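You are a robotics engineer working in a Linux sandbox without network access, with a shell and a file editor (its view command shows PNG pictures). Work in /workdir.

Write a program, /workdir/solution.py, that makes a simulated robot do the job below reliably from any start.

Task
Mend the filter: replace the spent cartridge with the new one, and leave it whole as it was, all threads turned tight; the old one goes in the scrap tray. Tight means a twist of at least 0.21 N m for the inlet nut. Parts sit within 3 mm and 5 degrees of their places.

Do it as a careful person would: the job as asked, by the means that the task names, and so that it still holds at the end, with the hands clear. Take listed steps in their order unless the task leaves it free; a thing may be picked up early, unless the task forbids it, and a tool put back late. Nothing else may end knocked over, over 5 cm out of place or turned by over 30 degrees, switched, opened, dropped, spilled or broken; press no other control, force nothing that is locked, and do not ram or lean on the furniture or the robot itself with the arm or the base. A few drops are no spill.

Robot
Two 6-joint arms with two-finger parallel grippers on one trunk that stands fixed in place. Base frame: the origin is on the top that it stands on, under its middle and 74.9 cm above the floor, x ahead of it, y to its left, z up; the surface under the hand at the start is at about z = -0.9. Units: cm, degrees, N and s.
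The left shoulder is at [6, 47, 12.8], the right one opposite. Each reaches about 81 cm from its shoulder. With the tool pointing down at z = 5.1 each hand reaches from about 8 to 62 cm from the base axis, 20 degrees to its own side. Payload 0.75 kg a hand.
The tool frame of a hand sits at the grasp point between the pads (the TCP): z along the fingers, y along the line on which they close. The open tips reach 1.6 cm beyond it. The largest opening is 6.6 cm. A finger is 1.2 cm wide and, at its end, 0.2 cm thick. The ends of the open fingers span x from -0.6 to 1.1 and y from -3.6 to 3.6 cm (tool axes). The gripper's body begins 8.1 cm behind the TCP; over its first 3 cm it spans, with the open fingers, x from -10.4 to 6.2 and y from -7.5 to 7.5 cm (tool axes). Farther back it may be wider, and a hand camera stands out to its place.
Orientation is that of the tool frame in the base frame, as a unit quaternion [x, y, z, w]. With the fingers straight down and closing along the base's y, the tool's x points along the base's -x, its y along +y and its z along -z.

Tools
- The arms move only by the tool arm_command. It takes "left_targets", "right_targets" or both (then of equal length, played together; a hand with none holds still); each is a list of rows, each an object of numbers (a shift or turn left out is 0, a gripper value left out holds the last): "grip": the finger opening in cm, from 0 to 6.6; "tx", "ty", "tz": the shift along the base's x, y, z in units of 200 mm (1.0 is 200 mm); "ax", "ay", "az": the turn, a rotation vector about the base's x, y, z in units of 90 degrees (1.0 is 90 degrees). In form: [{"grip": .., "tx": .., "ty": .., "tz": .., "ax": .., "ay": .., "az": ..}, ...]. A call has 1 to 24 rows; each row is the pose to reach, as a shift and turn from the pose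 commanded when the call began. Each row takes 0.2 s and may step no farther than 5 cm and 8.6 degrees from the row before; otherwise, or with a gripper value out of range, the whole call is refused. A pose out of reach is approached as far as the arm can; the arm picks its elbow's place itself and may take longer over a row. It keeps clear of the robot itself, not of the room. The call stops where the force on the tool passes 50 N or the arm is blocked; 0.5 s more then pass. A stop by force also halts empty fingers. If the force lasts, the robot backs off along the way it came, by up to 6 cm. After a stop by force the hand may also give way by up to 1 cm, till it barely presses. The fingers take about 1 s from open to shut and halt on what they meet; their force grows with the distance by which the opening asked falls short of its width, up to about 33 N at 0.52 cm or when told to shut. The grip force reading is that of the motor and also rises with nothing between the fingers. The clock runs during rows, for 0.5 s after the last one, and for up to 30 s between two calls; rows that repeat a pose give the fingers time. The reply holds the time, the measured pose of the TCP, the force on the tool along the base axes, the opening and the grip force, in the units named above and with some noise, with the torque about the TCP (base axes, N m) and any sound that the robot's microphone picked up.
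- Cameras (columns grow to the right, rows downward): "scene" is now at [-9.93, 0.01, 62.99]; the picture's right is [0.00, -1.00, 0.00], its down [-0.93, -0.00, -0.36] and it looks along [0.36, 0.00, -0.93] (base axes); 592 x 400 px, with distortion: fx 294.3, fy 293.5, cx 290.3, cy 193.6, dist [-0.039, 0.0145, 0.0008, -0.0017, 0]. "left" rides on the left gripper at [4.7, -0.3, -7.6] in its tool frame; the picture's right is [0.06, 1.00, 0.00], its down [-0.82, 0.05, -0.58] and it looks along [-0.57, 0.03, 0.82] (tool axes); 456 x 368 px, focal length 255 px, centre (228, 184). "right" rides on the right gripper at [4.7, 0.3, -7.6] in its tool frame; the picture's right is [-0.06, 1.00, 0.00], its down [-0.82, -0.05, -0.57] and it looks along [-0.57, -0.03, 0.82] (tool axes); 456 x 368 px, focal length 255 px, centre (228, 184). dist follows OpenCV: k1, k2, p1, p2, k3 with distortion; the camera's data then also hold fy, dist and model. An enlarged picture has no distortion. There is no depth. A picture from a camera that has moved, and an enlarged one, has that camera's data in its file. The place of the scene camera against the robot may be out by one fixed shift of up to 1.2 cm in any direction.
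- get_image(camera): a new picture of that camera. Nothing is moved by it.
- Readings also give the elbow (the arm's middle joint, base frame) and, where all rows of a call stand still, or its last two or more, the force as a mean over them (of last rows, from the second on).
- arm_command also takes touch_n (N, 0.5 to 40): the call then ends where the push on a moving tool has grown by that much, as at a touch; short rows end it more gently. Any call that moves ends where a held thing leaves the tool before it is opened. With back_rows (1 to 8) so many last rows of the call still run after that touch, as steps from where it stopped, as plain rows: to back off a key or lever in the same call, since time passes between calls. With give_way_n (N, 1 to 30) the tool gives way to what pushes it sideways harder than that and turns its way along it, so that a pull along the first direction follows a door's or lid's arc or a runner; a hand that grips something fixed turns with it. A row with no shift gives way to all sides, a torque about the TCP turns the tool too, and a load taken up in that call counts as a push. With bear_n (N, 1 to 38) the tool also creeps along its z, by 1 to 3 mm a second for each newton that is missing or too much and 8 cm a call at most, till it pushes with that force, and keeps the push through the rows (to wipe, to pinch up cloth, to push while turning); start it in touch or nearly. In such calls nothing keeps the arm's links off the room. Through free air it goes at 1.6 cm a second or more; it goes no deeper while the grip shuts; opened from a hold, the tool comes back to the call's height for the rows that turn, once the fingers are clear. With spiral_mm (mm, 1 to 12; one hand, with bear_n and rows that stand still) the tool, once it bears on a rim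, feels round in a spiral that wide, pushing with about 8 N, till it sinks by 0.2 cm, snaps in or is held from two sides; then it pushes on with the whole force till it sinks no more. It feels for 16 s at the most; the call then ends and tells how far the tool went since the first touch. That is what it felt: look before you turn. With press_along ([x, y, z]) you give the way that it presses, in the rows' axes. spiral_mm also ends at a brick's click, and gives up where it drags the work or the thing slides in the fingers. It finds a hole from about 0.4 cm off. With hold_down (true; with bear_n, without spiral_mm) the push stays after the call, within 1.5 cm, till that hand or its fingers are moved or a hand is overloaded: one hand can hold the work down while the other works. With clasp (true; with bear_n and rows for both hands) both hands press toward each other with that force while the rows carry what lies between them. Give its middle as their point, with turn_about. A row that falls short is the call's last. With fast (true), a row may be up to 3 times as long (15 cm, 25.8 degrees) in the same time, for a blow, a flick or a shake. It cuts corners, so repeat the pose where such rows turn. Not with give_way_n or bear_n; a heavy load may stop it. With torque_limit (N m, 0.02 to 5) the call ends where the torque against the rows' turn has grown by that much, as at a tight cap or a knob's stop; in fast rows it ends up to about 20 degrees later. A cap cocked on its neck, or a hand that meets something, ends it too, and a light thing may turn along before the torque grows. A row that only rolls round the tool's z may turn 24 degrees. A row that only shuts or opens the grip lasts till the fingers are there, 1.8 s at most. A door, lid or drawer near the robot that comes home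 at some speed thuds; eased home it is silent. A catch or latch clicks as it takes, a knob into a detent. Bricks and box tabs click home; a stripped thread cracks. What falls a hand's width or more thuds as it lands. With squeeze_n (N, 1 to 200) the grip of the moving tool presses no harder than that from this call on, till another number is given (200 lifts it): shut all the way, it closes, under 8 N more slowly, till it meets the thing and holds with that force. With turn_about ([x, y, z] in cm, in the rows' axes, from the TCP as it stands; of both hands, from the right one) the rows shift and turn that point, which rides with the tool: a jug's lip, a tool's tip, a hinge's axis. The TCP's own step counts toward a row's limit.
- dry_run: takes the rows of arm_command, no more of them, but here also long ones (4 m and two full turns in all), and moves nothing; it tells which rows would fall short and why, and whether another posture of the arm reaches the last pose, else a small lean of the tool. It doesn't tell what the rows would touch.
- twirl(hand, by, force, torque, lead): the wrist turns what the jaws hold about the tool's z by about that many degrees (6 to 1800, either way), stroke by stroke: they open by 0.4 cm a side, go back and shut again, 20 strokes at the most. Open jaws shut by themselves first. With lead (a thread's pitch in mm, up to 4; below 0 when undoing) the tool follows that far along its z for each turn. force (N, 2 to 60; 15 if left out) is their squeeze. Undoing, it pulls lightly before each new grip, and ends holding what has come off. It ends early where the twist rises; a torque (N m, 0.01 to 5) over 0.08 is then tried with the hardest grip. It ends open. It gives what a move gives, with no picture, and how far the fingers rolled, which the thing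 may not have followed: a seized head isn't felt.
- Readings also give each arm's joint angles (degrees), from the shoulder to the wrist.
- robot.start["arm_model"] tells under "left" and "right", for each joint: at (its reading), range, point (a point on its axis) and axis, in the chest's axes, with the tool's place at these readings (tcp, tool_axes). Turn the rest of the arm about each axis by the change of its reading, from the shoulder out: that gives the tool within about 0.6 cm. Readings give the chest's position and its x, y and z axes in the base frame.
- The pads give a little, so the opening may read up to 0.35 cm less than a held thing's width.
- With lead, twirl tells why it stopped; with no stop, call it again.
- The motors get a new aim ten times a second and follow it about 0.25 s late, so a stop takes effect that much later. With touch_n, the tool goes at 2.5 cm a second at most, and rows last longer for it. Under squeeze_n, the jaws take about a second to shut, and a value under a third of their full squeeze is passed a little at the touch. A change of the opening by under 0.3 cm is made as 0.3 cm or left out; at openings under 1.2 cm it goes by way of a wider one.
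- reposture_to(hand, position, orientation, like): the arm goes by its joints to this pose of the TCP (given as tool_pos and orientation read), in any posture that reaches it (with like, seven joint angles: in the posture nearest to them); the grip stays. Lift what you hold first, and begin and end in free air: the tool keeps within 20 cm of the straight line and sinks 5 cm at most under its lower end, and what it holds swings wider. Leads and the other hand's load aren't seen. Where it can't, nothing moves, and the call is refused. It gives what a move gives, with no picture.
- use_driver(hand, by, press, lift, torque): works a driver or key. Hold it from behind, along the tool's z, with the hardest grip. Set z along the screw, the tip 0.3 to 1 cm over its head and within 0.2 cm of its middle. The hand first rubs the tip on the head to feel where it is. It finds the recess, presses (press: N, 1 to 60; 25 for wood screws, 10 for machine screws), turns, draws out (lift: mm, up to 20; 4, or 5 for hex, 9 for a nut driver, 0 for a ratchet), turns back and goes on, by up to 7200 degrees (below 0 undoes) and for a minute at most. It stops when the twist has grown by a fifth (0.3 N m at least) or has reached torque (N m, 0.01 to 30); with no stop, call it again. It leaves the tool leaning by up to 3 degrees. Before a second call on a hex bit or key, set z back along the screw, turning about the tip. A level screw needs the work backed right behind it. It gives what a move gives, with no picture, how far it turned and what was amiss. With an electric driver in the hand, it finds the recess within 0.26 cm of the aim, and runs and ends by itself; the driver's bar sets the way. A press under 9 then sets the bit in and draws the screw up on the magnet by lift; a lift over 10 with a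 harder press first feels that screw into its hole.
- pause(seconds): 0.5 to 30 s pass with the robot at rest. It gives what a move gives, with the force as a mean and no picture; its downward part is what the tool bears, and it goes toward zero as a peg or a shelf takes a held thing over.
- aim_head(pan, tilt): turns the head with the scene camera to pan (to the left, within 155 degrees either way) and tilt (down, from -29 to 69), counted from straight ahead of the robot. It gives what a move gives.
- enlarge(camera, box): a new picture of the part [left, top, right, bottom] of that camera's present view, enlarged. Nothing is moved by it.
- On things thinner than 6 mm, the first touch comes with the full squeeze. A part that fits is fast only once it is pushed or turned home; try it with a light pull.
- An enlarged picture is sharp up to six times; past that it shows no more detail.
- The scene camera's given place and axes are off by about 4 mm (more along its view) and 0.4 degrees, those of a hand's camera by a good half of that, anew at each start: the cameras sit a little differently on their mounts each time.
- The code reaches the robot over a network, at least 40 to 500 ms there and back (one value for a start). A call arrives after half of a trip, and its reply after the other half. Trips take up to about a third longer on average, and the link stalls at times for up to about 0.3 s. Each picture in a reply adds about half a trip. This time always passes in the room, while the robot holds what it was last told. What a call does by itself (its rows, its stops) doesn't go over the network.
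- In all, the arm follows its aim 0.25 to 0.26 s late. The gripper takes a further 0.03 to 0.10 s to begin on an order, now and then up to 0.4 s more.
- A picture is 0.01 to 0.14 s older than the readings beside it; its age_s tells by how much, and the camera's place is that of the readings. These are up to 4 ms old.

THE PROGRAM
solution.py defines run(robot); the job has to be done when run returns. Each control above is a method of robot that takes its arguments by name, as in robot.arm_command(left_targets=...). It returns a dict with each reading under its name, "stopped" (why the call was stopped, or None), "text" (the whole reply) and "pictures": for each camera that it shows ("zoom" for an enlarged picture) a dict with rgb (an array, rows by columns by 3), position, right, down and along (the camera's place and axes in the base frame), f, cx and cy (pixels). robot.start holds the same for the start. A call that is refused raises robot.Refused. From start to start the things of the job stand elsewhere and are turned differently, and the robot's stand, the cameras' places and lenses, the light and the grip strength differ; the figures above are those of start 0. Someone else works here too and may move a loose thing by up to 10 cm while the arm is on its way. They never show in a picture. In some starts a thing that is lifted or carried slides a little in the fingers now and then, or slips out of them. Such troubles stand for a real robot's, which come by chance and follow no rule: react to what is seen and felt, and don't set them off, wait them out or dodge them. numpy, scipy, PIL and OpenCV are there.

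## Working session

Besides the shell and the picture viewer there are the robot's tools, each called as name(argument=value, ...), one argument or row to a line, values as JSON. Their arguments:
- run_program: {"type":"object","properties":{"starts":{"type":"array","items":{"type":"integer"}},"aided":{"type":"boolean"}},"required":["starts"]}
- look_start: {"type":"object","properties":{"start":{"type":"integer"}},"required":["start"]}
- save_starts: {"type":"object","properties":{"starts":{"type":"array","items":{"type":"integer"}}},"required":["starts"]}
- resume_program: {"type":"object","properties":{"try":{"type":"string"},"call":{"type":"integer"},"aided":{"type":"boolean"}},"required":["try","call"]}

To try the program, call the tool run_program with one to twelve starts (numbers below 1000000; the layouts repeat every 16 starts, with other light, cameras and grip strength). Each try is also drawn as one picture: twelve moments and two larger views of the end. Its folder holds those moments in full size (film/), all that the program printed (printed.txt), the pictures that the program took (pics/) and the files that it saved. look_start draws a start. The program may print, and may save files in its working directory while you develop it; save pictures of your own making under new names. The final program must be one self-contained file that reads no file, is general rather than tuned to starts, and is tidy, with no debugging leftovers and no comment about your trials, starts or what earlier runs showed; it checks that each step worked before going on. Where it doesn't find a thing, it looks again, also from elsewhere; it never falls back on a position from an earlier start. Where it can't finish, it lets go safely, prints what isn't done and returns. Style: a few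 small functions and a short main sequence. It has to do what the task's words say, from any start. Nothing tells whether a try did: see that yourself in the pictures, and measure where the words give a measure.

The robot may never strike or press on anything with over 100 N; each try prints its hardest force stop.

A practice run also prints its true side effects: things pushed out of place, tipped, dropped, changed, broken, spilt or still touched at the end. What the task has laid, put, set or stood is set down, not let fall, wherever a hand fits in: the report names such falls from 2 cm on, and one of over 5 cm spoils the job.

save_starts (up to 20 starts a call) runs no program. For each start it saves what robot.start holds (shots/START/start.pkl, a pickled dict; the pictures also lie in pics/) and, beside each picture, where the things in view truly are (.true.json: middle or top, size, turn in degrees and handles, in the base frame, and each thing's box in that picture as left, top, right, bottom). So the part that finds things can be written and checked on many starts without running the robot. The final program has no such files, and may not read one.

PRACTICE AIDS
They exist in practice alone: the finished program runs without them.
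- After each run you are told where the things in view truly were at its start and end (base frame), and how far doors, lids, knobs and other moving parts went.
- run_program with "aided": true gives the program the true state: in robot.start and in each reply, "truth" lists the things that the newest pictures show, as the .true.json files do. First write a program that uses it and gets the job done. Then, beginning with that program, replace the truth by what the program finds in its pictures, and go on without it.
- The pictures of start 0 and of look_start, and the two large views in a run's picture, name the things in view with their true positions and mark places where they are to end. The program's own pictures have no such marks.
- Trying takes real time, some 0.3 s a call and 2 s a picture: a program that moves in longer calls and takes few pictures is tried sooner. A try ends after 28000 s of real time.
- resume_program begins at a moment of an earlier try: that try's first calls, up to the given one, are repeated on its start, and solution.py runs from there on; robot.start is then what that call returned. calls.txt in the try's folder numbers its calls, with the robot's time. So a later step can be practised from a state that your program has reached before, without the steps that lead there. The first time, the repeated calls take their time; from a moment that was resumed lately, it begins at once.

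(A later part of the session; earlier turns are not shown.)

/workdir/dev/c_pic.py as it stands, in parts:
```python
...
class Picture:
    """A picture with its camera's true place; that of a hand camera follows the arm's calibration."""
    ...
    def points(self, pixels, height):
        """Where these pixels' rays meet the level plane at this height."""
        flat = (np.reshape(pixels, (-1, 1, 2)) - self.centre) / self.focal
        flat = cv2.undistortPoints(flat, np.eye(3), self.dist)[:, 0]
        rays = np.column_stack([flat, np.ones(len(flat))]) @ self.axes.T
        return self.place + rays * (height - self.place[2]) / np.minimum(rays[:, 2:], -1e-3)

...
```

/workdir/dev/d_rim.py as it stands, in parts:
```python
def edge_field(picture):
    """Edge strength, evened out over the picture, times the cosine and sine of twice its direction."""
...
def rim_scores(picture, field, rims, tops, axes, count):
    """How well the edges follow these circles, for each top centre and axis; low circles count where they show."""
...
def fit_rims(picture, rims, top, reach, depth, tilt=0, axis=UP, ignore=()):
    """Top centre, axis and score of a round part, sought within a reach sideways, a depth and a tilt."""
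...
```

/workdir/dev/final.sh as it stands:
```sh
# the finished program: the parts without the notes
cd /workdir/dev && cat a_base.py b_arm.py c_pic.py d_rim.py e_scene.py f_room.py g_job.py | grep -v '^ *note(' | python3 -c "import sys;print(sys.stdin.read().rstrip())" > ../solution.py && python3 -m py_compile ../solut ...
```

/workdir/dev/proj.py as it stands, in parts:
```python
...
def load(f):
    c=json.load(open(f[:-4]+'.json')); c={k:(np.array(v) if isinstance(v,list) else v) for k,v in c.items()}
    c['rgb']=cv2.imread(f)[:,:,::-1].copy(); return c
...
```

```bash
cd /workdir/dev; sh final.sh; awk 'length>120' ../solution.py; ls /workdir; ls /workdir/runs 2>/dev/null | tail -3; cat brief.sh; cat last.sh; cat x_drop.py x_split.py
```

```text
0
1304 ../solution.py
dev
pics
runs
scenes
shots
solution.py
start0
064_start285
064_start286
064_start287
# the notable lines of the runs of one batch
for d in /workdir/runs/$1_start*; do r=$(basename $d); echo "== $r"; sh /workdir/dev/nq.sh $r | grep -e MISSED -e STOPPED -e SOUND -e tight -e Traceback -e stood -e ENGAGED | grep -v -e "torque grew" -e "MISSED.*held thing" | sed 's/; the commanded.*//; s/stopped in row//' | cut -c1-130 | head -8; done
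# the notes after the last drop
sh nq.sh $1 150 | grep -v -e ' view ' -e ' views ' -e STOPPED -e 'spot.*1.20 .* 1\.[0-9]*$' -e 'spot.* 0\.[0-3][0-9]$' -e 'SOUND' | awk '/DROP/{n=0} {a[n++]=$0} END{for(i=0;i<n&&i<'${2:-22}';i++)print a[i]}'

# experiment: carried parts leave the fingers at random
_ga=Spy.__getattr__
def _ga2(s,name):
    g=_ga(s,name)
    if name!='arm_command': return g
    def h(**kw):
        job=JOB[0]
        if not hasattr(job,'chaos'):
            job.chaos=np.random.default_rng(int(s.start['pictures']['scene']['rgb'].sum())); job.drops=0
        key=[k for k in kw if 'targets' in k][0]; rows=kw[key]
        arm=[a for a in job.arms if key.startswith(a.name)][0]
        if arm.load and arm.load is not job.pile and len(rows)>5 and job.drops<3 and job.chaos.random()<0.009*len(rows):
            k=int(job.chaos.integers(1,len(rows)-1)); job.drops+=1
            rows=[dict(r) for r in rows[:k+3]]; rows[k]['grip']=min(6.6,arm.width+0.7)
            r=g(**{key:rows}); r=g(**{key:[{'grip':0.0}]})
            note('DROP',arm.load.name,r[arm.name+'_tool_pos']); print('drop',arm.load.name,end='; ')
            return dict(r,stopped='the held thing left')
        return g(**kw)
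    return h
Spy.__getattr__=_ga2

# experiment: the pile loses its cup. mode by the start's light: 0 stays on the rod, 1 stays on the table (seen at the lift), 2 on the table (seen at the rod)
_close=Job.close_on; _lih=Job.look_in_hand
def close_on(self,arm,part,axis=UP):
    if not hasattr(self,'mode'):
        self.mode=0; self.done=False; self.skip=0; print('mode',self.mode)
    if part is self.pile and not self.done and self.room.on_rod(part.top)==(self.mode==0):
        self.done=True
        place,R=arm.frame(); held=(part.top-place)@R, axis@R; pose=arm.pose
        arm.move(pose+2.6*RISE,pose+1.95*RISE); arm.settle(0.15); arm.grip(0); arm.held=held
        self.skip=self.mode!=1; note('HACK',self.mode)
        return
    _close(self,arm,part,axis)
def look_in_hand(self,arm):
    if getattr(self,'skip',0):
        self.skip=0; return 0
    return _lih(self,arm)
Job.close_on=close_on; Job.look_in_hand=look_in_hand
```

```bash
cd /workdir/dev; cp ../solution.py final_v3.py; mkdir -p keep3; cp a_base.py b_arm.py c_pic.py d_rim.py e_scene.py f_room.py g_job.py keep3/; python3 -m pyflakes ../solution.py 2>&1 | head
```

```text
python3.13: No module named pyflakes
```

run_program(
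  starts=[4000,4001,4002,4003,4004,4005,4006,4007,4008,4009,4010,4011],
)

```text
start 4000: the program ran to its end; ended at 1001 s after 554 calls; force stops 0; side effects: none; picture: runs/065_start4000/film.png
truly, at the start (base frame, cm): new cartridge middle [9.6, -3.0, 0.9], turned 155.0 degrees; filter housing middle [9.9, 11.0, 7.5], turned -100.0 degrees; inlet nut middle [9.9, 11.0, 13.3], turned -94.0 degrees; scrap top [1.1, -23.0, -0.5], turned -100.0 degrees
truly, at the end (base frame, cm): filter housing middle [10.0, 11.0, 7.5], turned -100.0 degrees; inlet nut middle [9.9, 11.0, 13.2], turned 55.0 degrees; spent cartridge middle [0.9, -22.5, 1.3], turned -128.0 degrees; scrap top [1.1, -23.0, -0.5], turned -100.0 degrees
The filter is mended.

start 4001: the program ran to its end; ended at 854 s after 538 calls; force stops 0; side effects: none; picture: runs/065_start4001/film.png
truly, at the start (base frame, cm): new cartridge middle [8.6, -9.6, 1.2], turned -152.0 degrees; filter housing middle [17.4, 9.0, 7.8], turned -94.0 degrees; inlet nut middle [17.4, 9.0, 13.7], turned 126.0 degrees; scrap top [12.0, -25.8, -0.2], turned -94.0 degrees; leaflet middle [44.8, 6.5, 13.4], turned -114.0 degrees; scrap tray middle [12.0, -25.8, 1.1], turned -94.0 degrees
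truly, at the end (base frame, cm): filter housing middle [17.3, 9.0, 7.8], turned -97.0 degrees; inlet nut middle [17.4, 9.0, 13.4], turned -160.0 degrees; spent cartridge middle [11.5, -26.0, 1.6], turned -52.0 degrees; scrap top [12.0, -25.6, -0.2], turned -94.0 degrees; scrap tray middle [12.0, -25.6, 1.1], turned -94.0 degrees
The filter is mended.

start 4002: the program ran to its end; ended at 990 s after 590 calls; force stops 0; side effects: none; picture: runs/065_start4002/film.png
truly, at the start (base frame, cm): new cartridge middle [9.3, -7.4, 1.3], turned -179.0 degrees; filter housing middle [12.4, 10.3, 8.2], turned -90.0 degrees; inlet nut middle [12.4, 10.3, 14.2], turned -90.0 degrees; scrap top [9.2, -24.6, -0.2], turned -90.0 degrees; leaflet middle [33.6, 14.0, 13.4], turned -75.0 degrees; scrap tray middle [9.2, -24.6, 1.2], turned -90.0 degrees
truly, at the end (base frame, cm): filter housing middle [12.4, 10.3, 8.2], turned -71.0 degrees; inlet nut middle [12.4, 10.3, 14.2], turned 143.0 degrees; spent cartridge middle [8.6, -24.7, 1.7], turned -162.0 degrees; scrap top [9.2, -24.6, -0.2], turned -90.0 degrees; leaflet middle [33.6, 14.0, 13.4], turned -75.0 degrees; scrap tray middle [9.2, -24.6, 1.2], turned -90.0 degrees
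The filter is mended.

start 4003: the program ran to its end; ended at 967 s after 576 calls; force stops 0; side effects: none; picture: runs/065_start4003/film.png
truly, at the start (base frame, cm): new cartridge middle [16.7, -8.2, 1.0], turned 142.0 degrees; filter housing middle [14.4, 8.7, 7.7], turned -99.0 degrees; inlet nut middle [14.4, 8.7, 13.5], turned 56.0 degrees; scrap top [5.8, -25.4, -0.5], turned -99.0 degrees; leaflet middle [44.2, 17.0, 11.6], turned -104.0 degrees; scrap tray middle [5.8, -25.4, 0.8], turned -99.0 degrees
truly, at the end (base frame, cm): filter housing middle [14.4, 8.7, 7.7], turned -101.0 degrees; inlet nut middle [14.4, 8.7, 13.4], turned 107.0 degrees; spent cartridge middle [6.2, -25.0, 1.3], turned -135.0 degrees; scrap top [5.8, -25.3, -0.5], turned -99.0 degrees; leaflet middle [44.2, 17.0, 11.6], turned -104.0 degrees; scrap tray middle [5.8, -25.3, 0.8], turned -99.0 degrees
The filter is mended.

start 4004: the program ran to its end; ended at 1304 s after 668 calls; force stops 0; side effects: none; picture: runs/065_start4004/film.png
truly, at the start (base frame, cm): new cartridge middle [8.3, -9.4, 1.8], turned 59.0 degrees; filter housing middle [10.7, 9.0, 8.7], turned -96.0 degrees; inlet nut middle [10.7, 9.0, 14.9], turned -139.0 degrees; scrap top [4.3, -25.5, 0.4], turned -96.0 degrees; leaflet middle [35.3, -0.8, 13.3], turned -84.0 degrees; scrap tray middle [4.3, -25.5, 1.8], turned -96.0 degrees
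truly, at the end (base frame, cm): filter housing middle [10.7, 9.0, 8.7], turned -95.0 degrees; inlet nut middle [10.7, 9.0, 14.6], turned 91.0 degrees; spent cartridge middle [4.7, -24.7, 2.2], turned -123.0 degrees; scrap top [4.3, -25.4, 0.4], turned -96.0 degrees; scrap tray middle [4.3, -25.4, 1.8], turned -96.0 degrees
The filter is mended.

start 4005: the program ran to its end; ended at 997 s after 586 calls; force stops 0; side effects: none; picture: runs/065_start4005/film.png
truly, at the start (base frame, cm): new cartridge middle [27.8, 7.3, 0.9], turned -83.0 degrees; filter housing middle [19.8, 11.9, 7.6], turned -93.0 degrees; inlet nut middle [19.8, 11.9, 13.7], turned 64.0 degrees; scrap top [15.2, -22.9, -0.6], turned -93.0 degrees; leaflet middle [43.9, -2.3, 11.5], turned -89.0 degrees; scrap tray middle [15.2, -22.9, 0.7], turned -93.0 degrees
truly, at the end (base frame, cm): new cartridge middle [19.7, 12.0, 5.8], turned -105.0 degrees; filter housing middle [19.7, 11.9, 7.6], turned -94.0 degrees; inlet nut middle [19.8, 11.9, 13.5], turned -48.0 degrees; spent cartridge middle [14.6, -22.9, 1.3], turned -142.0 degrees; scrap top [15.2, -22.8, -0.6], turned -93.0 degrees; scrap tray middle [15.2, -22.8, 0.7], turned -93.0 degrees
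The filter is mended.

start 4006: the program ran to its end; ended at 936 s after 588 calls; force stops 0; side effects: none; picture: runs/065_start4006/film.png
truly, at the start (base frame, cm): new cartridge middle [12.8, -8.5, 1.2], turned -123.0 degrees; filter housing middle [12.6, 12.6, 8.2], turned -100.0 degrees; inlet nut middle [12.6, 12.6, 14.5], turned -37.0 degrees; scrap top [3.7, -21.4, -0.3], turned -100.0 degrees; leaflet middle [39.3, 14.1, 12.4], turned -118.0 degrees
truly, at the end (base frame, cm): filter housing middle [12.6, 12.6, 8.2], turned -100.0 degrees; inlet nut middle [12.6, 12.6, 14.2], turned -41.0 degrees; spent cartridge middle [4.0, -20.5, 1.6], turned -119.0 degrees; scrap top [3.7, -21.4, -0.3], turned -100.0 degrees; leaflet middle [39.3, 14.1, 12.4], turned -118.0 degrees; scrap tray middle [3.7, -21.4, 1.0], turned -100.0 degrees
The filter is mended.

start 4007: the program ran to its end; ended at 1202 s after 629 calls; force stops 0; side effects: none; picture: runs/065_start4007/film.png
truly, at the start (base frame, cm): new cartridge middle [23.7, 7.1, 1.7], turned -136.0 degrees; filter housing middle [13.4, 8.3, 8.6], turned -78.0 degrees; inlet nut middle [13.4, 8.3, 14.6], turned 46.0 degrees; scrap top [22.2, -12.8, 0.3], turned -163.0 degrees; leaflet middle [45.1, 18.4, 13.7], turned -73.0 degrees; scrap tray middle [22.2, -12.8, 1.5], turned -163.0 degrees
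truly, at the end (base frame, cm): new cartridge middle [13.4, 8.4, 6.8], turned 167.0 degrees; filter housing middle [13.4, 8.3, 8.6], turned -78.0 degrees; inlet nut middle [13.4, 8.3, 14.5], turned -2.0 degrees; spent cartridge middle [21.6, -12.5, 2.1], turned -95.0 degrees; scrap top [22.3, -12.6, 0.3], turned -163.0 degrees; leaflet middle [45.1, 18.4, 13.7], turned -73.0 degrees; scrap tray middle [22.3, -12.6, 1.5], turned -163.0 degrees
The filter is mended.

start 4008: the program ran to its end; ended at 941 s after 578 calls; force stops 0; side effects: none; picture: runs/065_start4008/film.png
truly, at the start (base frame, cm): new cartridge middle [17.5, 6.9, 1.8], turned -60.0 degrees; filter housing middle [13.8, -11.4, 8.8], turned 100.0 degrees; inlet nut middle [13.8, -11.4, 14.8], turned 40.0 degrees; scrap top [10.4, 23.6, 0.4], turned 100.0 degrees; scrap tray middle [10.4, 23.6, 1.7], turned 100.0 degrees
truly, at the end (base frame, cm): filter housing middle [13.8, -11.4, 8.8], turned 101.0 degrees; inlet nut middle [13.8, -11.4, 14.7], turned -74.0 degrees; spent cartridge middle [10.2, 23.1, 2.2], turned 59.0 degrees; scrap top [10.4, 23.5, 0.4], turned 100.0 degrees; scrap tray middle [10.4, 23.5, 1.7], turned 100.0 degrees
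The filter is mended.

start 4009: the program ran to its end; ended at 1107 s after 630 calls; force stops 0; side effects: none; picture: runs/065_start4009/film.png
truly, at the start (base frame, cm): new cartridge middle [5.6, -9.0, 0.9], turned -131.0 degrees; filter housing middle [8.6, 4.4, 7.5], turned -93.0 degrees; inlet nut middle [8.6, 4.4, 13.3], turned 14.0 degrees; scrap top [1.7, -23.3, -0.5], turned -102.0 degrees; leaflet middle [24.5, -1.5, 11.6], turned -100.0 degrees; scrap tray middle [1.7, -23.3, 0.7], turned -102.0 degrees
truly, at the end (base frame, cm): filter housing middle [8.6, 4.5, 7.5], turned -90.0 degrees; inlet nut middle [8.6, 4.4, 13.2], turned -54.0 degrees; spent cartridge middle [1.7, -22.8, 1.3], turned -34.0 degrees; scrap top [1.7, -23.3, -0.5], turned -102.0 degrees
The filter is mended.

start 4010: the program ran to its end; ended at 982 s after 633 calls; force stops 0; side effects: none; picture: runs/065_start4010/film.png
truly, at the start (base frame, cm): new cartridge middle [11.0, 4.1, 1.1], turned 127.0 degrees; filter housing middle [20.3, 10.6, 7.7], turned -96.0 degrees; inlet nut middle [20.3, 10.6, 13.4], turned 51.0 degrees; scrap top [7.6, -17.1, -0.2], turned 76.0 degrees; leaflet middle [39.9, -4.1, 12.5], turned -98.0 degrees; scrap tray middle [7.6, -17.1, 1.1], turned 76.0 degrees
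truly, at the end (base frame, cm): filter housing middle [20.3, 10.6, 7.7], turned 19.0 degrees; inlet nut middle [20.3, 10.6, 13.3], turned -34.0 degrees; spent cartridge middle [8.2, -16.8, 1.5], turned -115.0 degrees; scrap top [7.6, -17.3, -0.2], turned 76.0 degrees
The filter is mended.

start 4011: the program ran to its end; ended at 1303 s after 805 calls; force stops 0; side effects: none; picture: runs/065_start4011/film.png
truly, at the start (base frame, cm): new cartridge middle [15.0, -9.4, 1.2], turned 27.0 degrees; filter housing middle [11.9, 10.8, 7.9], turned -85.0 degrees; inlet nut middle [11.9, 10.8, 13.8], turned 128.0 degrees; scrap top [12.2, -24.3, -0.2], turned -85.0 degrees; leaflet middle [35.8, 9.7, 12.8], turned -75.0 degrees; scrap tray middle [12.2, -24.3, 1.1], turned -85.0 degrees
truly, at the end (base frame, cm): filter housing middle [11.9, 10.8, 7.9], turned -10.0 degrees; inlet nut middle [11.9, 10.8, 13.7], turned 164.0 degrees; spent cartridge middle [12.0, -24.1, 1.6], turned -153.0 degrees; scrap top [12.2, -24.3, -0.2], turned -85.0 degrees; scrap tray middle [12.2, -24.3, 1.1], turned -85.0 degrees; leaflet middle [35.8, 9.7, 12.8], turned -75.0 degrees
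The filter is mended.
```

```bash
cd /workdir/runs; ls 065_start4011; ls 065_start4011/film; head -5 065_start4011/calls.txt | cut -c1-400; for d in 065_start40*; do echo "$d: $(grep -c -i -e thud -e crack -e 'held thing' -e 'left the' $d/calls.txt) $(cat $d/printed.txt | tr '\n' ' ')"; done
```

```text
calls.txt
film
film.png
pics
printed.txt
solution.py
00_0s.png
01_43s.png
02_95s.png
03_190s.png
04_305s.png
05_432s.png
06_576s.png
07_694s.png
08_778s.png
09_948s.png
10_1141s.png
11_1303s.png
1 4.2 s arm_command
2 5.1 s reposture_to
3 10.3 s arm_command
4 11.2 s reposture_to
5 12.5 s aim_head
065_start4000: 0 The filter is mended. 
065_start4001: 0 The filter is mended. 
065_start4002: 0 The filter is mended. 
065_start4003: 0 The filter is mended. 
065_start4004: 0 The filter is mended. 
065_start4005: 0 The filter is mended. 
065_start4006: 0 The filter is mended. 
065_start4007: 0 The filter is mended. 
065_start4008: 0 The filter is mended. 
065_start4009: 0 The filter is mended. 
065_start4010: 0 The filter is mended. 
065_start4011: 0 The filter is mended. 
```

View /workdir/runs/065_start4011/film.png

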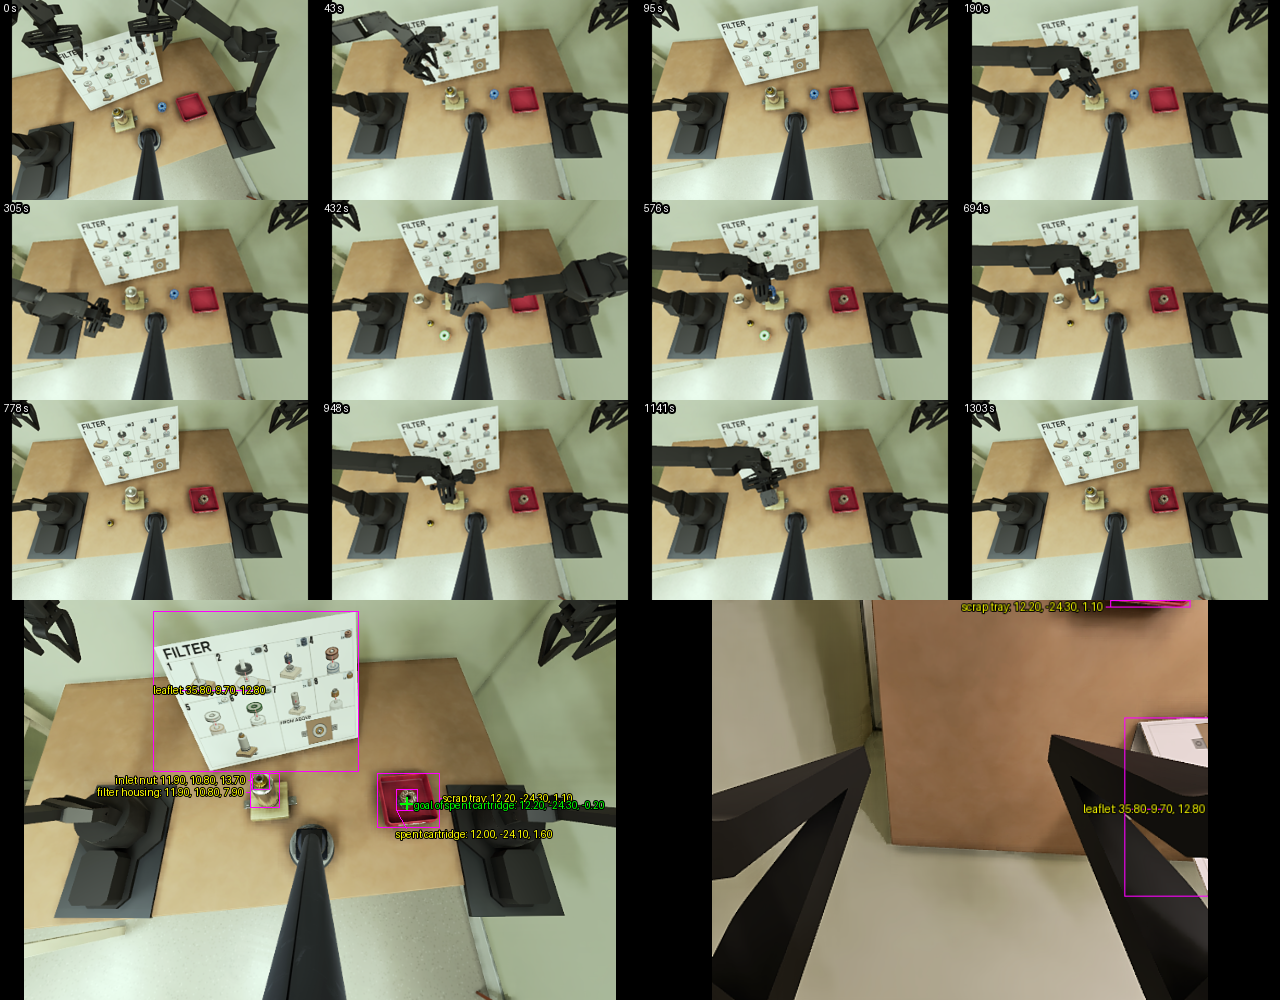

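```bash
cd /workdir/runs; ls 065_start4011/pics | grep png | tr '\n' ' ' | cut -c1-3000; echo; awk '$2>740 && $2<1100 && $4!="arm_command"' 065_start4011/calls.txt | tr '\n' ';' | cut -c1-2500; cat /workdir/dev/mont.py
```

```text
000_left.png 000_right.png 000_scene.png 008_scene.png 009_zoom.png 011_scene.png 013_zoom.png 016_zoom.png 020_zoom.png 024_zoom.png 027_zoom.png 030_zoom.png 032_zoom.png 035_zoom.png 039_zoom.png 043_zoom.png 047_zoom.png 050_zoom.png 054_scene.png 056_scene.png 057_zoom.png 061_zoom.png 081_zoom.png 100_zoom.png 117_zoom.png 130_zoom.png 141_zoom.png 154_zoom.png 170_zoom.png 180_zoom.png 185_zoom.png 197_zoom.png 200_scene.png 201_zoom.png 202_zoom.png 204_zoom.png 208_zoom.png 212_zoom.png 222_zoom.png 225_scene.png 226_zoom.png 227_zoom.png 228_zoom.png 230_zoom.png 234_zoom.png 238_zoom.png 249_zoom.png 253_scene.png 254_zoom.png 255_zoom.png 256_zoom.png 257_zoom.png 259_zoom.png 261_zoom.png 263_zoom.png 266_zoom.png 269_zoom.png 272_zoom.png 275_zoom.png 277_zoom.png 280_zoom.png 282_zoom.png 284_zoom.png 288_zoom.png 290_zoom.png 298_zoom.png 320_zoom.png 324_scene.png 325_zoom.png 326_zoom.png 327_zoom.png 328_zoom.png 329_zoom.png 331_zoom.png 335_zoom.png 338_zoom.png 372_zoom.png 402_zoom.png 406_scene.png 407_zoom.png 408_zoom.png 409_zoom.png 410_zoom.png 412_zoom.png 417_zoom.png 420_zoom.png 461_zoom.png 465_scene.png 466_zoom.png 467_zoom.png 468_zoom.png 470_zoom.png 475_zoom.png 478_zoom.png 520_zoom.png 527_scene.png 528_zoom.png 529_zoom.png 531_scene.png 532_zoom.png 534_zoom.png 538_zoom.png 541_zoom.png 582_zoom.png 588_scene.png 589_zoom.png 590_zoom.png 592_scene.png 593_zoom.png 595_zoom.png 600_zoom.png 603_zoom.png 654_zoom.png 678_zoom.png 682_zoom.png 686_scene.png 687_zoom.png 688_zoom.png 690_zoom.png 695_zoom.png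 699_zoom.png 723_zoom.png 734_zoom.png 748_zoom.png 761_zoom.png 780_zoom.png 798_zoom.png 812_zoom.png 830_zoom.png 842_zoom.png 855_zoom.png 859_scene.png 860_zoom.png 

474 769.0 s enlarge;479 777.6 s aim_head;480 777.7 s get_image;481 777.9 s enlarge;482 778.1 s enlarge;483 779.4 s aim_head;484 779.5 s get_image;485 779.7 s enlarge;487 783.8 s enlarge;491 789.9 s enlarge;494 794.8 s enlarge;534 844.3 s enlarge;539 852.9 s aim_head;540 853.0 s get_image;541 853.2 s enlarge;542 853.5 s enlarge;543 854.8 s aim_head;544 854.9 s get_image;545 855.1 s enlarge;547 859.2 s enlarge;552 867.1 s enlarge;555 872.1 s enlarge;605 937.0 s enlarge;628 963.6 s enlarge;632 967.6 s enlarge;635 974.4 s aim_head;636 974.5 s get_image;637 974.7 s enlarge;638 974.9 s enlarge;640 980.1 s enlarge;645 987.5 s enlarge;649 998.4 s enlarge;672 1030.3 s enlarge;683 1055.9 s enlarge;696 1084.5 s enlarge;
import sys
from PIL import Image, ImageDraw
import os
def mont(files,out,cols=3,scale=1.0):
    ims=[Image.open(f).convert('RGB') for f in files]
    ims=[m.resize((int(m.width*scale),int(m.height*scale)),Image.LANCZOS) for m in ims]
    w=max(m.width for m in ims); h=max(m.height for m in ims)
    W=Image.new('RGB',(w*min(cols,len(ims)),h*((len(ims)+cols-1)//cols)))
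    for i,m in enumerate(ims):
        ImageDraw.Draw(m).text((2,2),'/'.join(files[i].split('/')[-3::2])[:-4],fill=(255,255,0))
        W.paste(m,((i%cols)*w,(i//cols)*h))
    W.save(out)
if __name__=='__main__':
    mont(sys.argv[3:],'/workdir/pics/m.png',int(sys.argv[1]),float(sys.argv[2]))
```

```bash
cd /workdir/dev; P=../runs/065_start4011/pics; python3 mont.py 4 0.75 $P/204_zoom.png $P/230_zoom.png $P/461_zoom.png $P/470_zoom.png $P/478_zoom.png $P/520_zoom.png $P/541_zoom.png $P/582_zoom.png $P/603_zoom.png $P/654_zoom.png $P/682_zoom.png $P/855_zoom.png
```

```text
(no output)
```

View /workdir/pics/m.png

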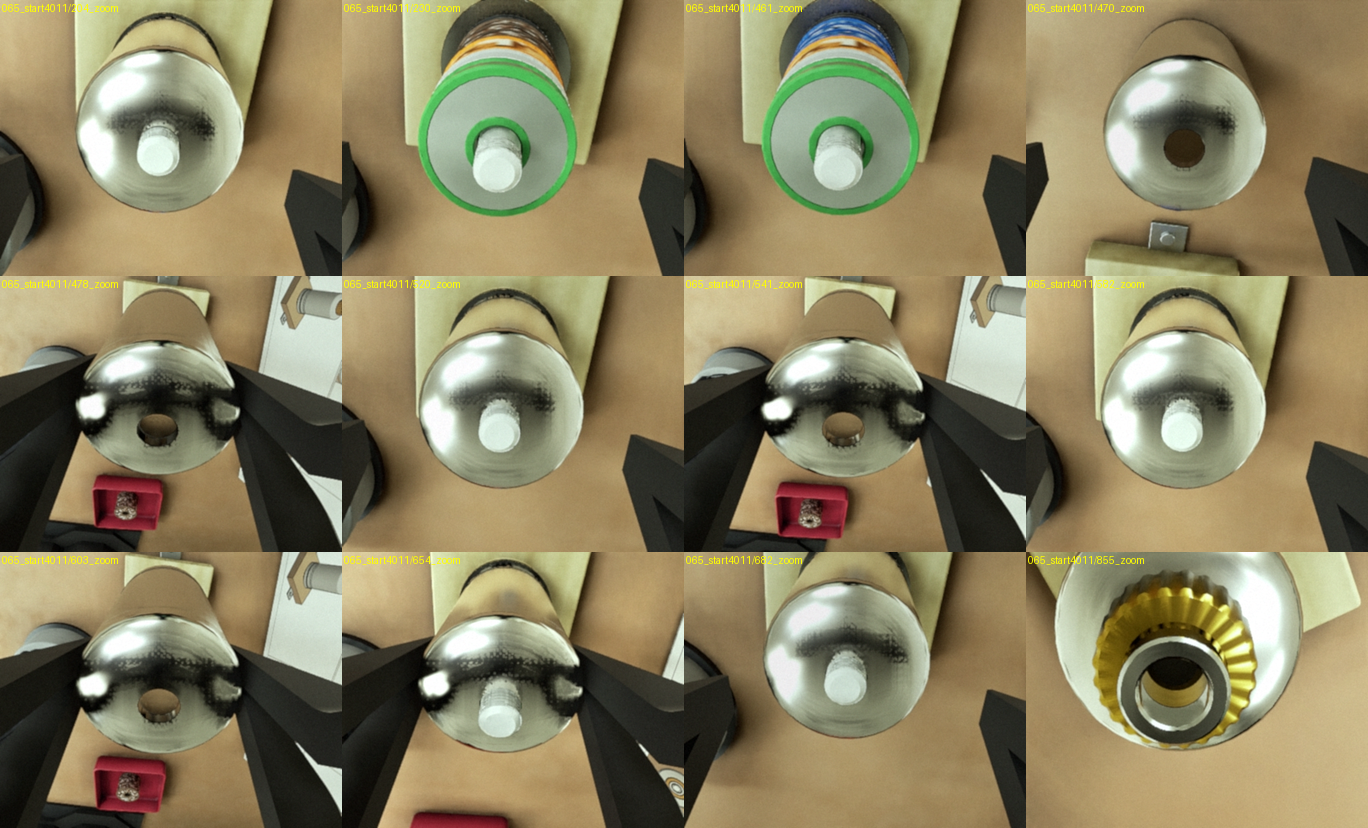

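```bash
cd /workdir/dev; cat nq.sh; for b in 050 051 052 053 054 055 056 057 058 060 061 062 063 064; do for d in ../runs/${b}_start*; do r=$(basename $d); sh nq.sh $r 2>/dev/null | grep -e 'thread housing' -e 'seated housing' | awk -v r=$r '{ if ($2=="thread") s=s" "$NF; else s=s" | "$NF } END{ if (s!="") print r, s}'; done; done 2>/dev/null | cut -c1-150 | awk '{printf "%s;  ", $0} NR%3==0{print ""}' | sed 's/_start/\//g'
```

```text
# notes without the step lists
grep -v -e ' low ' -e ' route ' -e ' wind ' /workdir/runs/$1/notes.txt | cut -c1-${2:-170} | sed 's/  */ /g; s/\[ /[/g; s/ \]/]/g'
053/168  -0.42 | -0.04];  053/169  -0.41 | 0.14];  053/170  8.18 8.24 -0.41 | 0.02];  
053/171  -0.36 | 0.11];  053/172  -0.33 | -0.12];  053/173  0.83 0.81 0.78 -0.44 | -0.18];  
053/174  8.05 7.12 6.08 -0.36 | -0.09];  053/175  -0.37 | 0.02];  053/188  6.14 -0.35 0.27 0.25 0.27 0.24 0.05 0.10 0.06 0.07 | 0.11];  
053/189  -0.38 | -0.02];  053/190  0.56 0.92 -0.38 | -0.03];  053/191  -0.32 | -0.03];  
054/192  0.78 -0.45 | -0.02];  054/193  7.69 7.69 0.61 0.29 0.72 -0.53 | -0.21];  054/195  8.06 7.15 7.03 7.09 5.98 -0.39 0.13 0.14 0.13 0.13 0.20 0.24 0.22 0.19 0.20 0.14 0.19 0.15 0.26 0.24 0.21 0.24 | -0.71];  
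054/196  -0.62 | -0.23];  054/197  -0.49 | -0.14];  054/198  -0.59 | -0.34];  
054/199  0.67 0.68 0.85 0.85 -0.39 | 0.06];  054/200  -0.40 | -0.18];  054/201  -0.32 | 0.16];  
054/202  7.78 -0.48 | 0.03];  054/203  -0.36 | -0.16];  055/204  6.24 -0.22 | -0.03];  
055/205  1.51 1.41 -0.48 | 0.02];  055/206  -0.46 | -0.19];  055/207  6.00 0.58 0.68 -0.37 | 0.05];  
055/208  0.46 -0.50 | 0.07];  055/209  7.75 7.87 0.36 0.36 0.76 0.64 0.45 0.79 0.34 0.35 0.66 0.36 0.52 0.52 0.32 0.56 -0.56 | -0.13];  055/210  -0.26 | 0.07];  
055/211  7.88 8.05 -0.46 | 0.03];  055/212  8.04 8.08 8.09 4.01 4.07 4.05 0.74 -0.57 | -0.11];  055/213  -0.51 | -0.13];  
055/214  -0.69 | -0.37];  055/215  6.34 -0.20 0.35 0.34 0.36 0.32 | 0.19];  056/216  -0.29 | -0.15];  
056/218  -0.40 | -0.02];  056/220  -0.28 | 0.07];  056/221  -0.39 | -0.14];  
056/222  7.93 4.00 -0.39 | -0.18];  056/224  -0.46 | 0.1];  056/228  -0.62 | -0.29];  
056/236  4.23 4.22 -0.36 | 0.17];  057/217  7.99 -0.30 | -0.15];  057/240  5.76 -0.55 | -0.08];  
057/242  -0.30 | 0.23];  057/243  -0.45 | -0.17];  057/244  0.35 -0.62 | -0.21];  
058/157  0.84 -0.36 0.15 0.13 0.13 0.12 0.12 0.12 0.27 0.10 | 0.02];  058/170  1.43 0.16 | -0.12];  058/175  -0.27 | 0.05];  
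058/236  -0.38 | -0.15];  058/240  -0.46 | -0.09];  058/241  3.88 -0.55 | -0.17];  
058/245  -0.56 | -0.14];  058/246  -0.64 | -0.25];  058/247  -0.28 | -0.08];  
058/248  -0.41 | -0.21];  060/249  -0.31 | 0.04];  060/250  -0.42 | 0.05];  
060/251  -0.41 | 0.08];  060/252  -0.27 | 0.23];  060/253  -0.35 | -0.];  
060/254  -0.43 | -0.29];  060/255  -0.36 | 0.04];  060/256  0.46 -0.45 0.08 0.08 0.08 0.07 0.10 0.09 0.07 0.10 | -0.02];  
060/257  6.61 5.70 5.59 3.68 -0.68 | -0.3];  060/258  -0.30 | 0.23];  060/259  -0.37 | -0.12];  
060/3006  7.87 -0.42 0.07 0.01 0.04 0.00 | -0.19];  061/260  4.07 4.08 -0.54 | -0.14];  061/261  1.12 1.05 0.65 0.56 0.62 0.67 -0.57 | -0.15];  
061/262  7.21 6.01 -0.58 | -0.37];  061/263  -0.23 | -0.13];  061/264  8.28 8.29 8.35 -0.37 | -0.07];  
061/266  -0.47 | -0.02];  061/269  0.90 0.94 0.83 0.83 0.83 0.86 0.81 0.44 0.82 0.82 0.86 0.84 0.84 0.84 0.83 -0.41 | 0.];  061/270  -0.48 | -0.08];  
061/271  -0.35 | 0.06];  062/260  8.18 7.24 7.23 4.12 4.09 0.85 0.86 0.78 0.79 0.81 0.78 1.05 0.83 0.82 0.82 0.80 0.81 0.83 0.81 0.80 0.75 0.82 0.81 0.81 0.81;  062/266  3.78 0.86 -0.44 | 0.09];  
062/274  -0.32 | 0.17];  062/277  -0.59 | -0.19];  062/278  -0.62 | -0.31];  
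063/266  7.79 5.79 5.88 5.83 5.83 3.86 3.97 0.84 0.84 -0.38 | -0.02];  063/268  8.18 -0.31 | -0.01];  063/272  -0.43 | -0.04];  
063/273  -0.56 | -0.18];  063/274  -0.34 | 0.18];  063/277  0.41 -0.52 | -0.25];  
063/279  -0.25 | -0.09];  063/280  -0.43 | -0.11];  064/268  6.06 6.21 6.15 6.24 6.20 4.30 -0.27 | 0.03];  
064/272  6.93 6.98 6.86 7.02 6.97 0.86 0.75 0.79 0.88 -0.41 | -0.2];  064/276  -0.59 | -0.17];  064/281  0.99 1.11 -0.27 | -0.01];  
064/282  0.85 0.84 -0.44 | 0.06];  064/283  -0.40 | -0.17];  064/285  -0.40 | -0.08];  
064/286  0.81 -0.48 | -0.05];  064/287  0.56 0.39 -0.36 | 0.1];  
```

```bash
cd /workdir/dev; cat > t29.py <<'E'
import sys, json, numpy as np
from PIL import Image
sys.path.insert(0,'/workdir/dev')
import final_v3 as S
def pic(f):
    d=json.load(open(f[:-4]+'.json')); 
    d['rgb']=np.array(Image.open(f).convert('RGB'))
    return d
P='/workdir/runs/065_start4011/pics/'
print(json.load(open(P+'204_zoom.json')).keys())
for n in (204,520,534,582,595,682):
    d=pic(P+'%03d_zoom.png'%n); p=S.Picture(d)
    for sc in (1.0,):
        rims=np.array(S.DOME)*sc
        g=p.points(np.array([[215.,200]]),12.6)[0]
        top,ax,q=S.fit_rims(p,rims,g,1.5,2,4)
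        top2,ax2,q2=S.fit_rims(p,rims[:2],top,0.4,1,0,ax)
        print(n,p.place.round(2),top.round(2),ax.round(3),round(q,2),top2.round(2),round(q2,2), S.rim_scores(p,S.edge_field(p),rims,top[None],ax[None],72))
E
python3 t29.py; P=../runs/065_start4011/pics; python3 mont.py 3 1 $P/204_zoom.png $P/520_zoom.png $P/534_zoom.png $P/582_zoom.png $P/595_zoom.png $P/682_zoom.png; rm -rf __pycache__
```

```text
dict_keys(['position', 'right', 'down', 'along', 'f', 'cx', 'cy', 'age_s'])
204 [11.15 14.74 23.95] [11.87 10.5  12.78] [-0.035 -0.028  0.999] 1.06 [11.86 10.5  12.79] 1.0 [1.06187825]
520 [10.97 15.01 23.96] [11.85 10.39 13.15] [-0.036 -0.044  0.998] 1.04 [11.97 10.04 12.23] 0.88 [1.04306979]
534 [11.19 15.47 24.5 ] [11.91 10.13 12.48] [-0.031 -0.07   0.997] 0.98 [11.96 10.04 12.27] 0.92 [0.98034368]
582 [10.86 14.97 24.28] [11.94 10.11 12.48] [-0.028 -0.07   0.997] 1.03 [11.98 10.02 12.29] 0.96 [1.02923784]
595 [11.12 15.23 24.72] [11.92 10.13 12.5 ] [-0.031 -0.07   0.997] 1.04 [11.91 10.14 12.52] 0.95 [1.03631997]
682 [11.17 15.44 23.31] [11.85 10.22 12.78] [-0.039 -0.02   0.999] 0.86 [11.85 10.21 12.77] 0.89 [0.85610399]
```

View /workdir/pics/m.png

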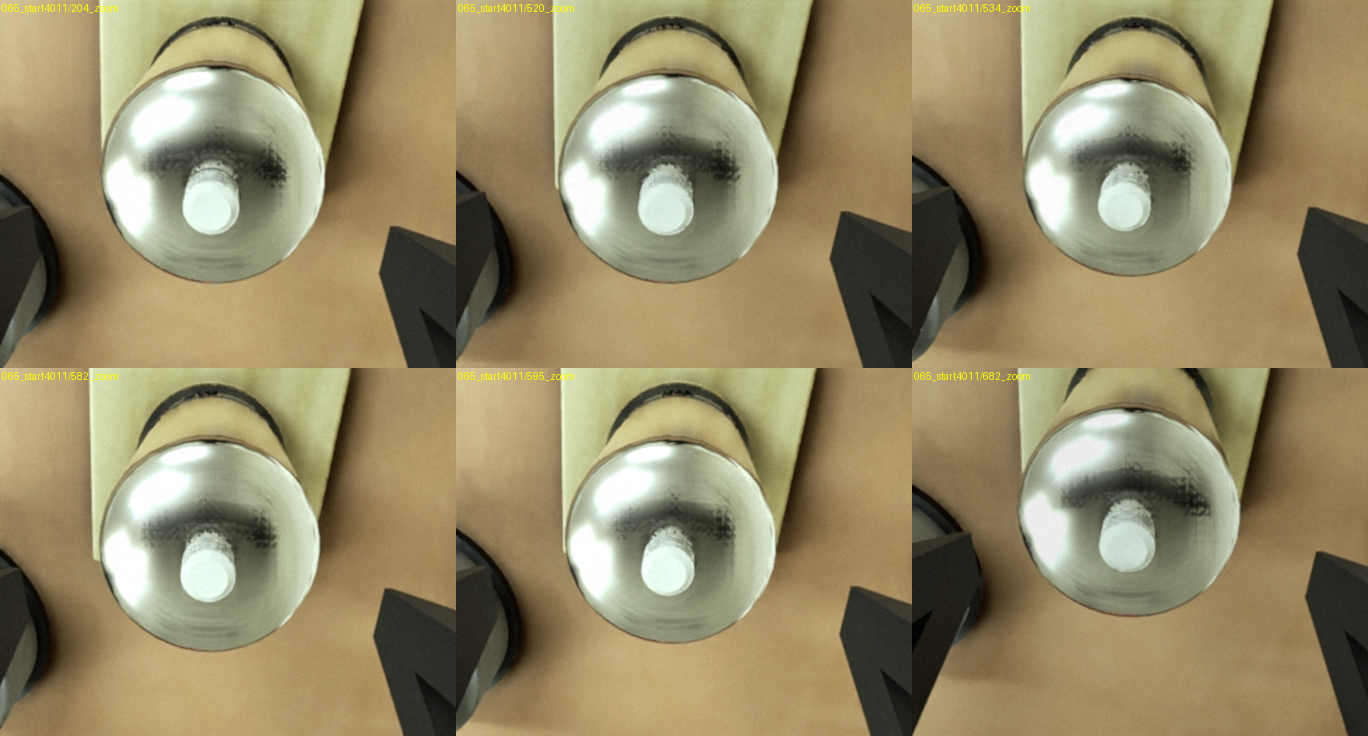

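```bash
cd /workdir/runs; cat > ../dev/steps.sh <<'E'
# for each try of a batch: the number of pictures between two scene pictures
for d in /workdir/runs/$1_start*; do echo "$(basename $d): $(ls $d/pics | grep png | grep -v ^000 | sort -n | awk '/scene/{printf "%s(%d) ", p, n; p=substr($0,1,index($0,"_")-1); n=0; next} {n++} END{printf "%s(%d)", p, n}' | cut -d' ' -f5-)"; done
E
sh ../dev/steps.sh 065; cat ../dev/devlog.py
```

```text
065_start4000: 054(10) 154(6) 180(7) 208(19) 280(9) 351(8) 402(7) 464(14) 604(1)
065_start4001: 056(9) 151(6) 177(7) 204(19) 272(9) 342(8) 394(7) 453(13) 586(1)
065_start4002: 056(12) 185(6) 211(7) 238(19) 307(9) 375(8) 428(7) 491(15) 640(1)
065_start4003: 056(11) 171(6) 199(7) 227(19) 298(9) 363(8) 414(7) 476(14) 627(1)
065_start4004: 057(11) 203(6) 229(7) 258(19) 326(9) 405(8) 461(7) 525(16) 724(1)
065_start4005: 057(10) 160(6) 186(7) 213(19) 284(9) 354(8) 407(8) 471(15) 637(1)
065_start4006: 053(10) 165(6) 192(7) 220(19) 288(9) 360(8) 417(7) 476(16) 637(1)
065_start4007: 056(12) 192(6) 219(7) 247(19) 318(9) 383(8) 437(8) 518(16) 682(1)
065_start4008: 054(11) 175(6) 201(7) 229(19) 299(9) 366(8) 419(7) 480(15) 629(1)
065_start4009: 061(0) 063(13) 194(6) 221(7) 249(19) 320(9) 386(8) 439(8) 501(17) 682(1)
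065_start4010: 056(12) 192(6) 217(7) 243(7) 283(9) 356(8) 413(9) 495(16) 681(1)
065_start4011: 056(12) 200(6) 225(7) 253(19) 324(10) 406(8) 465(7) 527(2) 531(5) 588(2) 592(7) 686(15) 859(1)


import pickle, time, traceback
np.set_printoptions(precision=2, suppress=True, linewidth=200)
NOTES=[]; SPY=None
def note(*a):
    line=f"[{len(SPY.log) if SPY else 0}] "+' '.join(f"{x:.2f}" if isinstance(x,(float,np.floating)) else str(x) for x in a)
    NOTES.append(line)
class Spy:
    def __init__(s,robot):
        s._r=robot; s.start=robot.start; s.Refused=robot.Refused; s.log=[]; s.truth={}
        for t in robot.start.get('truth',[]): s.truth[t['name']]=t
    def __getattr__(s,name):
        f=getattr(s._r,name)
        def g(**kw):
            r=f(**kw)
            for t in r.get('truth',[]): s.truth[t['name']]=t
            s.log.append((name,kw,{k:(v if k!='pictures' else {c:{a:b for a,b in p.items() if a!='rgb'} for c,p in v.items()}) for k,v in r.items()}))
            if r.get('stopped'): note('STOPPED',r['stopped'])
            if 'heard' in r.get('text',''): note('SOUND',[l for l in r['text'].split('\n') if 'heard' in l])
            return r
        return g
FITS=[]
_fit=fit_rims
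def fit_rims(picture,rims,top,reach,depth,tilt=0,axis=UP,ignore=()):
    out=_fit(picture,rims,top,reach,depth,tilt,axis,ignore)
    FITS.append(dict(call=getattr(picture,'call',None),place=picture.place,axes=picture.axes,rims=rims,top=top,axis=axis,args=(reach,depth,tilt),out=out,given=picture.given[0]-picture.shift,f=picture.focal[0],c=picture.centre))
    return out
_pinit=Picture.__init__
def _init(self,data,arm=None,shift=0):
    _pinit(self,data,arm,shift); self.call=len(SPY.log) if SPY else 0
Picture.__init__=_init
JOB=[]
_jinit=Job.__init__
def _ji(self,robot):
    _jinit(self,robot); JOB.append(self)
Job.__init__=_ji
_run=run
def run(robot):
    global SPY
    NOTES.clear(); FITS.clear(); JOB.clear()
    SPY=Spy(robot); t=time.process_time()
    try: _run(SPY)
    except Exception:
        note(traceback.format_exc()); print(traceback.format_exc().strip().split('\n')[-1][-200:])
    finally:
        note('cpu',time.process_time()-t)
        open('notes.txt','w').write('\n'.join(NOTES)+'\n')
        pickle.dump(({k:v for k,v in SPY.start.items() if k!='pictures'},SPY.log),open('log.pkl','wb'))
        pickle.dump(FITS,open('fits.pkl','wb'))
```

```bash
cd /workdir/dev; cat fits.py; sed -n 1,46p t28.py
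```

```text
"""python3 fits.py RUN [calls...] : overlays of the rim fits"""
from off import *
G=load_code('a_base','b_arm','c_pic','d_rim'); globals().update(G)
def getpic(run,F):
    for x in sorted(glob.glob(f'/workdir/runs/{run}/pics/*_zoom.json')):
        j=json.load(open(x))
        if np.allclose(j['position'],F['given'],atol=.02) and abs(j['f']-F['f'])<.1 and abs(j['cx']-.5-F['c'][0])<.1 and abs(j['cy']-.5-F['c'][1])<.1 and np.allclose(j['position'],F['given'],atol=.006):
            j['rgb']=np.array(Image.open(x[:-5]+'.png').convert('RGB')); p=Picture(j); p.place,p.axes=F['place'],F['axes']; return p
def fits(run): return pickle.load(open(f'/workdir/runs/{run}/fits.pkl','rb'))
if __name__=='__main__':
    run=sys.argv[1]; calls=[int(a) for a in sys.argv[2:]]; ims=[]
    for F in fits(run):
        if calls and F['call'] not in calls: continue
        p=getpic(run,F)
        if p is None: print('no pic',F['call']); continue
        ims.append(draw(G,p,F['rims'],F['out'][0],F['out'][1],1,txt=f"{F['call']} {F['out'][2]:.2f}"))
    sheet(ims,4)
from off import *
import re
from multiprocessing import Pool
cv2.setNumThreads(1)
G=load_code('a_base','b_arm','c_pic','d_rim','e_scene','f_room','g_job'); globals().update({k:G[k] for k in ('fit_rims','turn','UP','norm','Part')})
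P={'inlet nut':Part('n',G['SPIGOT'],G['BORE']+[(1.46,-1.5)],1.5,2.42,15,0,0),'housing':Part('h',G['DOME'],G['MOUTH'],2.53,8.9,1,0,0),'spent cartridge':Part('s',G['DRUM'],G['DRUM'],2.1,3.55,1,0,0)}
P['new cartridge']=P['spent cartridge']
def new(picture, part, foot, step, ignore):
    ways = [turn(yaw * UP) @ turn([0, dip, 0])[:, 0] for yaw in range(0, 360, 20) for dip in (0, 28)]
    ends = [(foot + part.height * UP, UP, rims) for rims in (part.rims, part.base)]
    ends += [(foot + part.radius * UP + sign * part.height / 2 * way, sign * way, rims)
             for way in ways for sign, rims in ((1, part.rims), (-1, part.base))]
    fits = [(*fit_rims(picture, rims, end + step / 2 * UP, 2.8, 0.6 + step / 2, 0, axis, ignore), rims)
            for end, axis, rims in ends if axis @ (picture.place - end) > 0.35 * norm(picture.place - end)]
    fits = [(*fit_rims(picture, rims, end, 0.5, 0.8, 15, axis, ignore), rims)
            for end, axis, _, rims in sorted(fits, key=lambda fit: -fit[2])[:4]]
    end, axis, quality, rims = max(fits, key=lambda fit: fit[2])
    return (end, axis, quality) if rims is part.rims else (end - part.height * axis, -axis, quality)
def one(run):
    d=f'/workdir/runs/{run}'; notes=open(d+'/notes.txt').read()
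    if ' fallen ' not in notes: return []
    start,log,pics=load(run); F=pickle.load(open(d+'/fits.pkl','rb'))
    m=re.findall(r'chart ([\d.]+) \[.*?\] (-?[\d.]+)',notes)[-1]; scale,table=float(m[0]),float(m[1]); out=[]
    for c,name,place in re.findall(r'\[(\d+)\] fallen ([a-z ]+) \[(.*?)\]',notes)[:14]:
        c=int(c); place=np.array(place.split(),float); part=P[name]; part.resize(scale)
        T=[t for n,k,r in log[:c] for t in r.get('truth',[]) if name in t['name']][-1]
        if norm((np.array(T['centre'])-place)[:2])>3.5: continue
        if not(name=='inlet nut' and T['tilt']>100): continue
        e=[e for e in pics if e['i']==c]
        if not e: continue
        p=pic(G,e[0]); f=[f for f in F if f['call']==c][0]; p.place,p.axes=f['place'],f['axes']
        row=[run,name,T['tilt']]
        for fn in (new,):
            top,axis,q=fn(p,part,np.r_[place[:2],table],0,[])
            tilt=np.degrees(np.arccos(axis[2]))
            row+=[q,norm(top-axis*part.height/2-T['centre'])<1.8 and min(abs(tilt-T['tilt']),abs(180-tilt-T['tilt'])+99*('cart' not in name))<14]
        if q>0.7: print(run,c,T['centre'],T['tilt'],top,axis,round(tilt),round(q,2),p.place-top,flush=True)
    return out
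if __name__=='__main__':
    runs=sorted(os.path.basename(x) for x in glob.glob('/workdir/runs/06[1-3]_*'))
    with Pool(os.cpu_count()) as pool: R=sum(pool.map(one,runs),[])
    pickle.dump(R,open('t27.pkl','wb'))
    for key in sorted({(r[1],int(round(r[2]/30))*30) for r in R}):
        S=[r for r in R if (r[1],int(round(r[2]/30))*30)==key]
        print(key,len(S))
        for i in (3,5): print('   good',np.sort([r[i] for r in S if r[i+1]]),'bad',np.sort([r[i] for r in S if not r[i+1]])[-5:])
```

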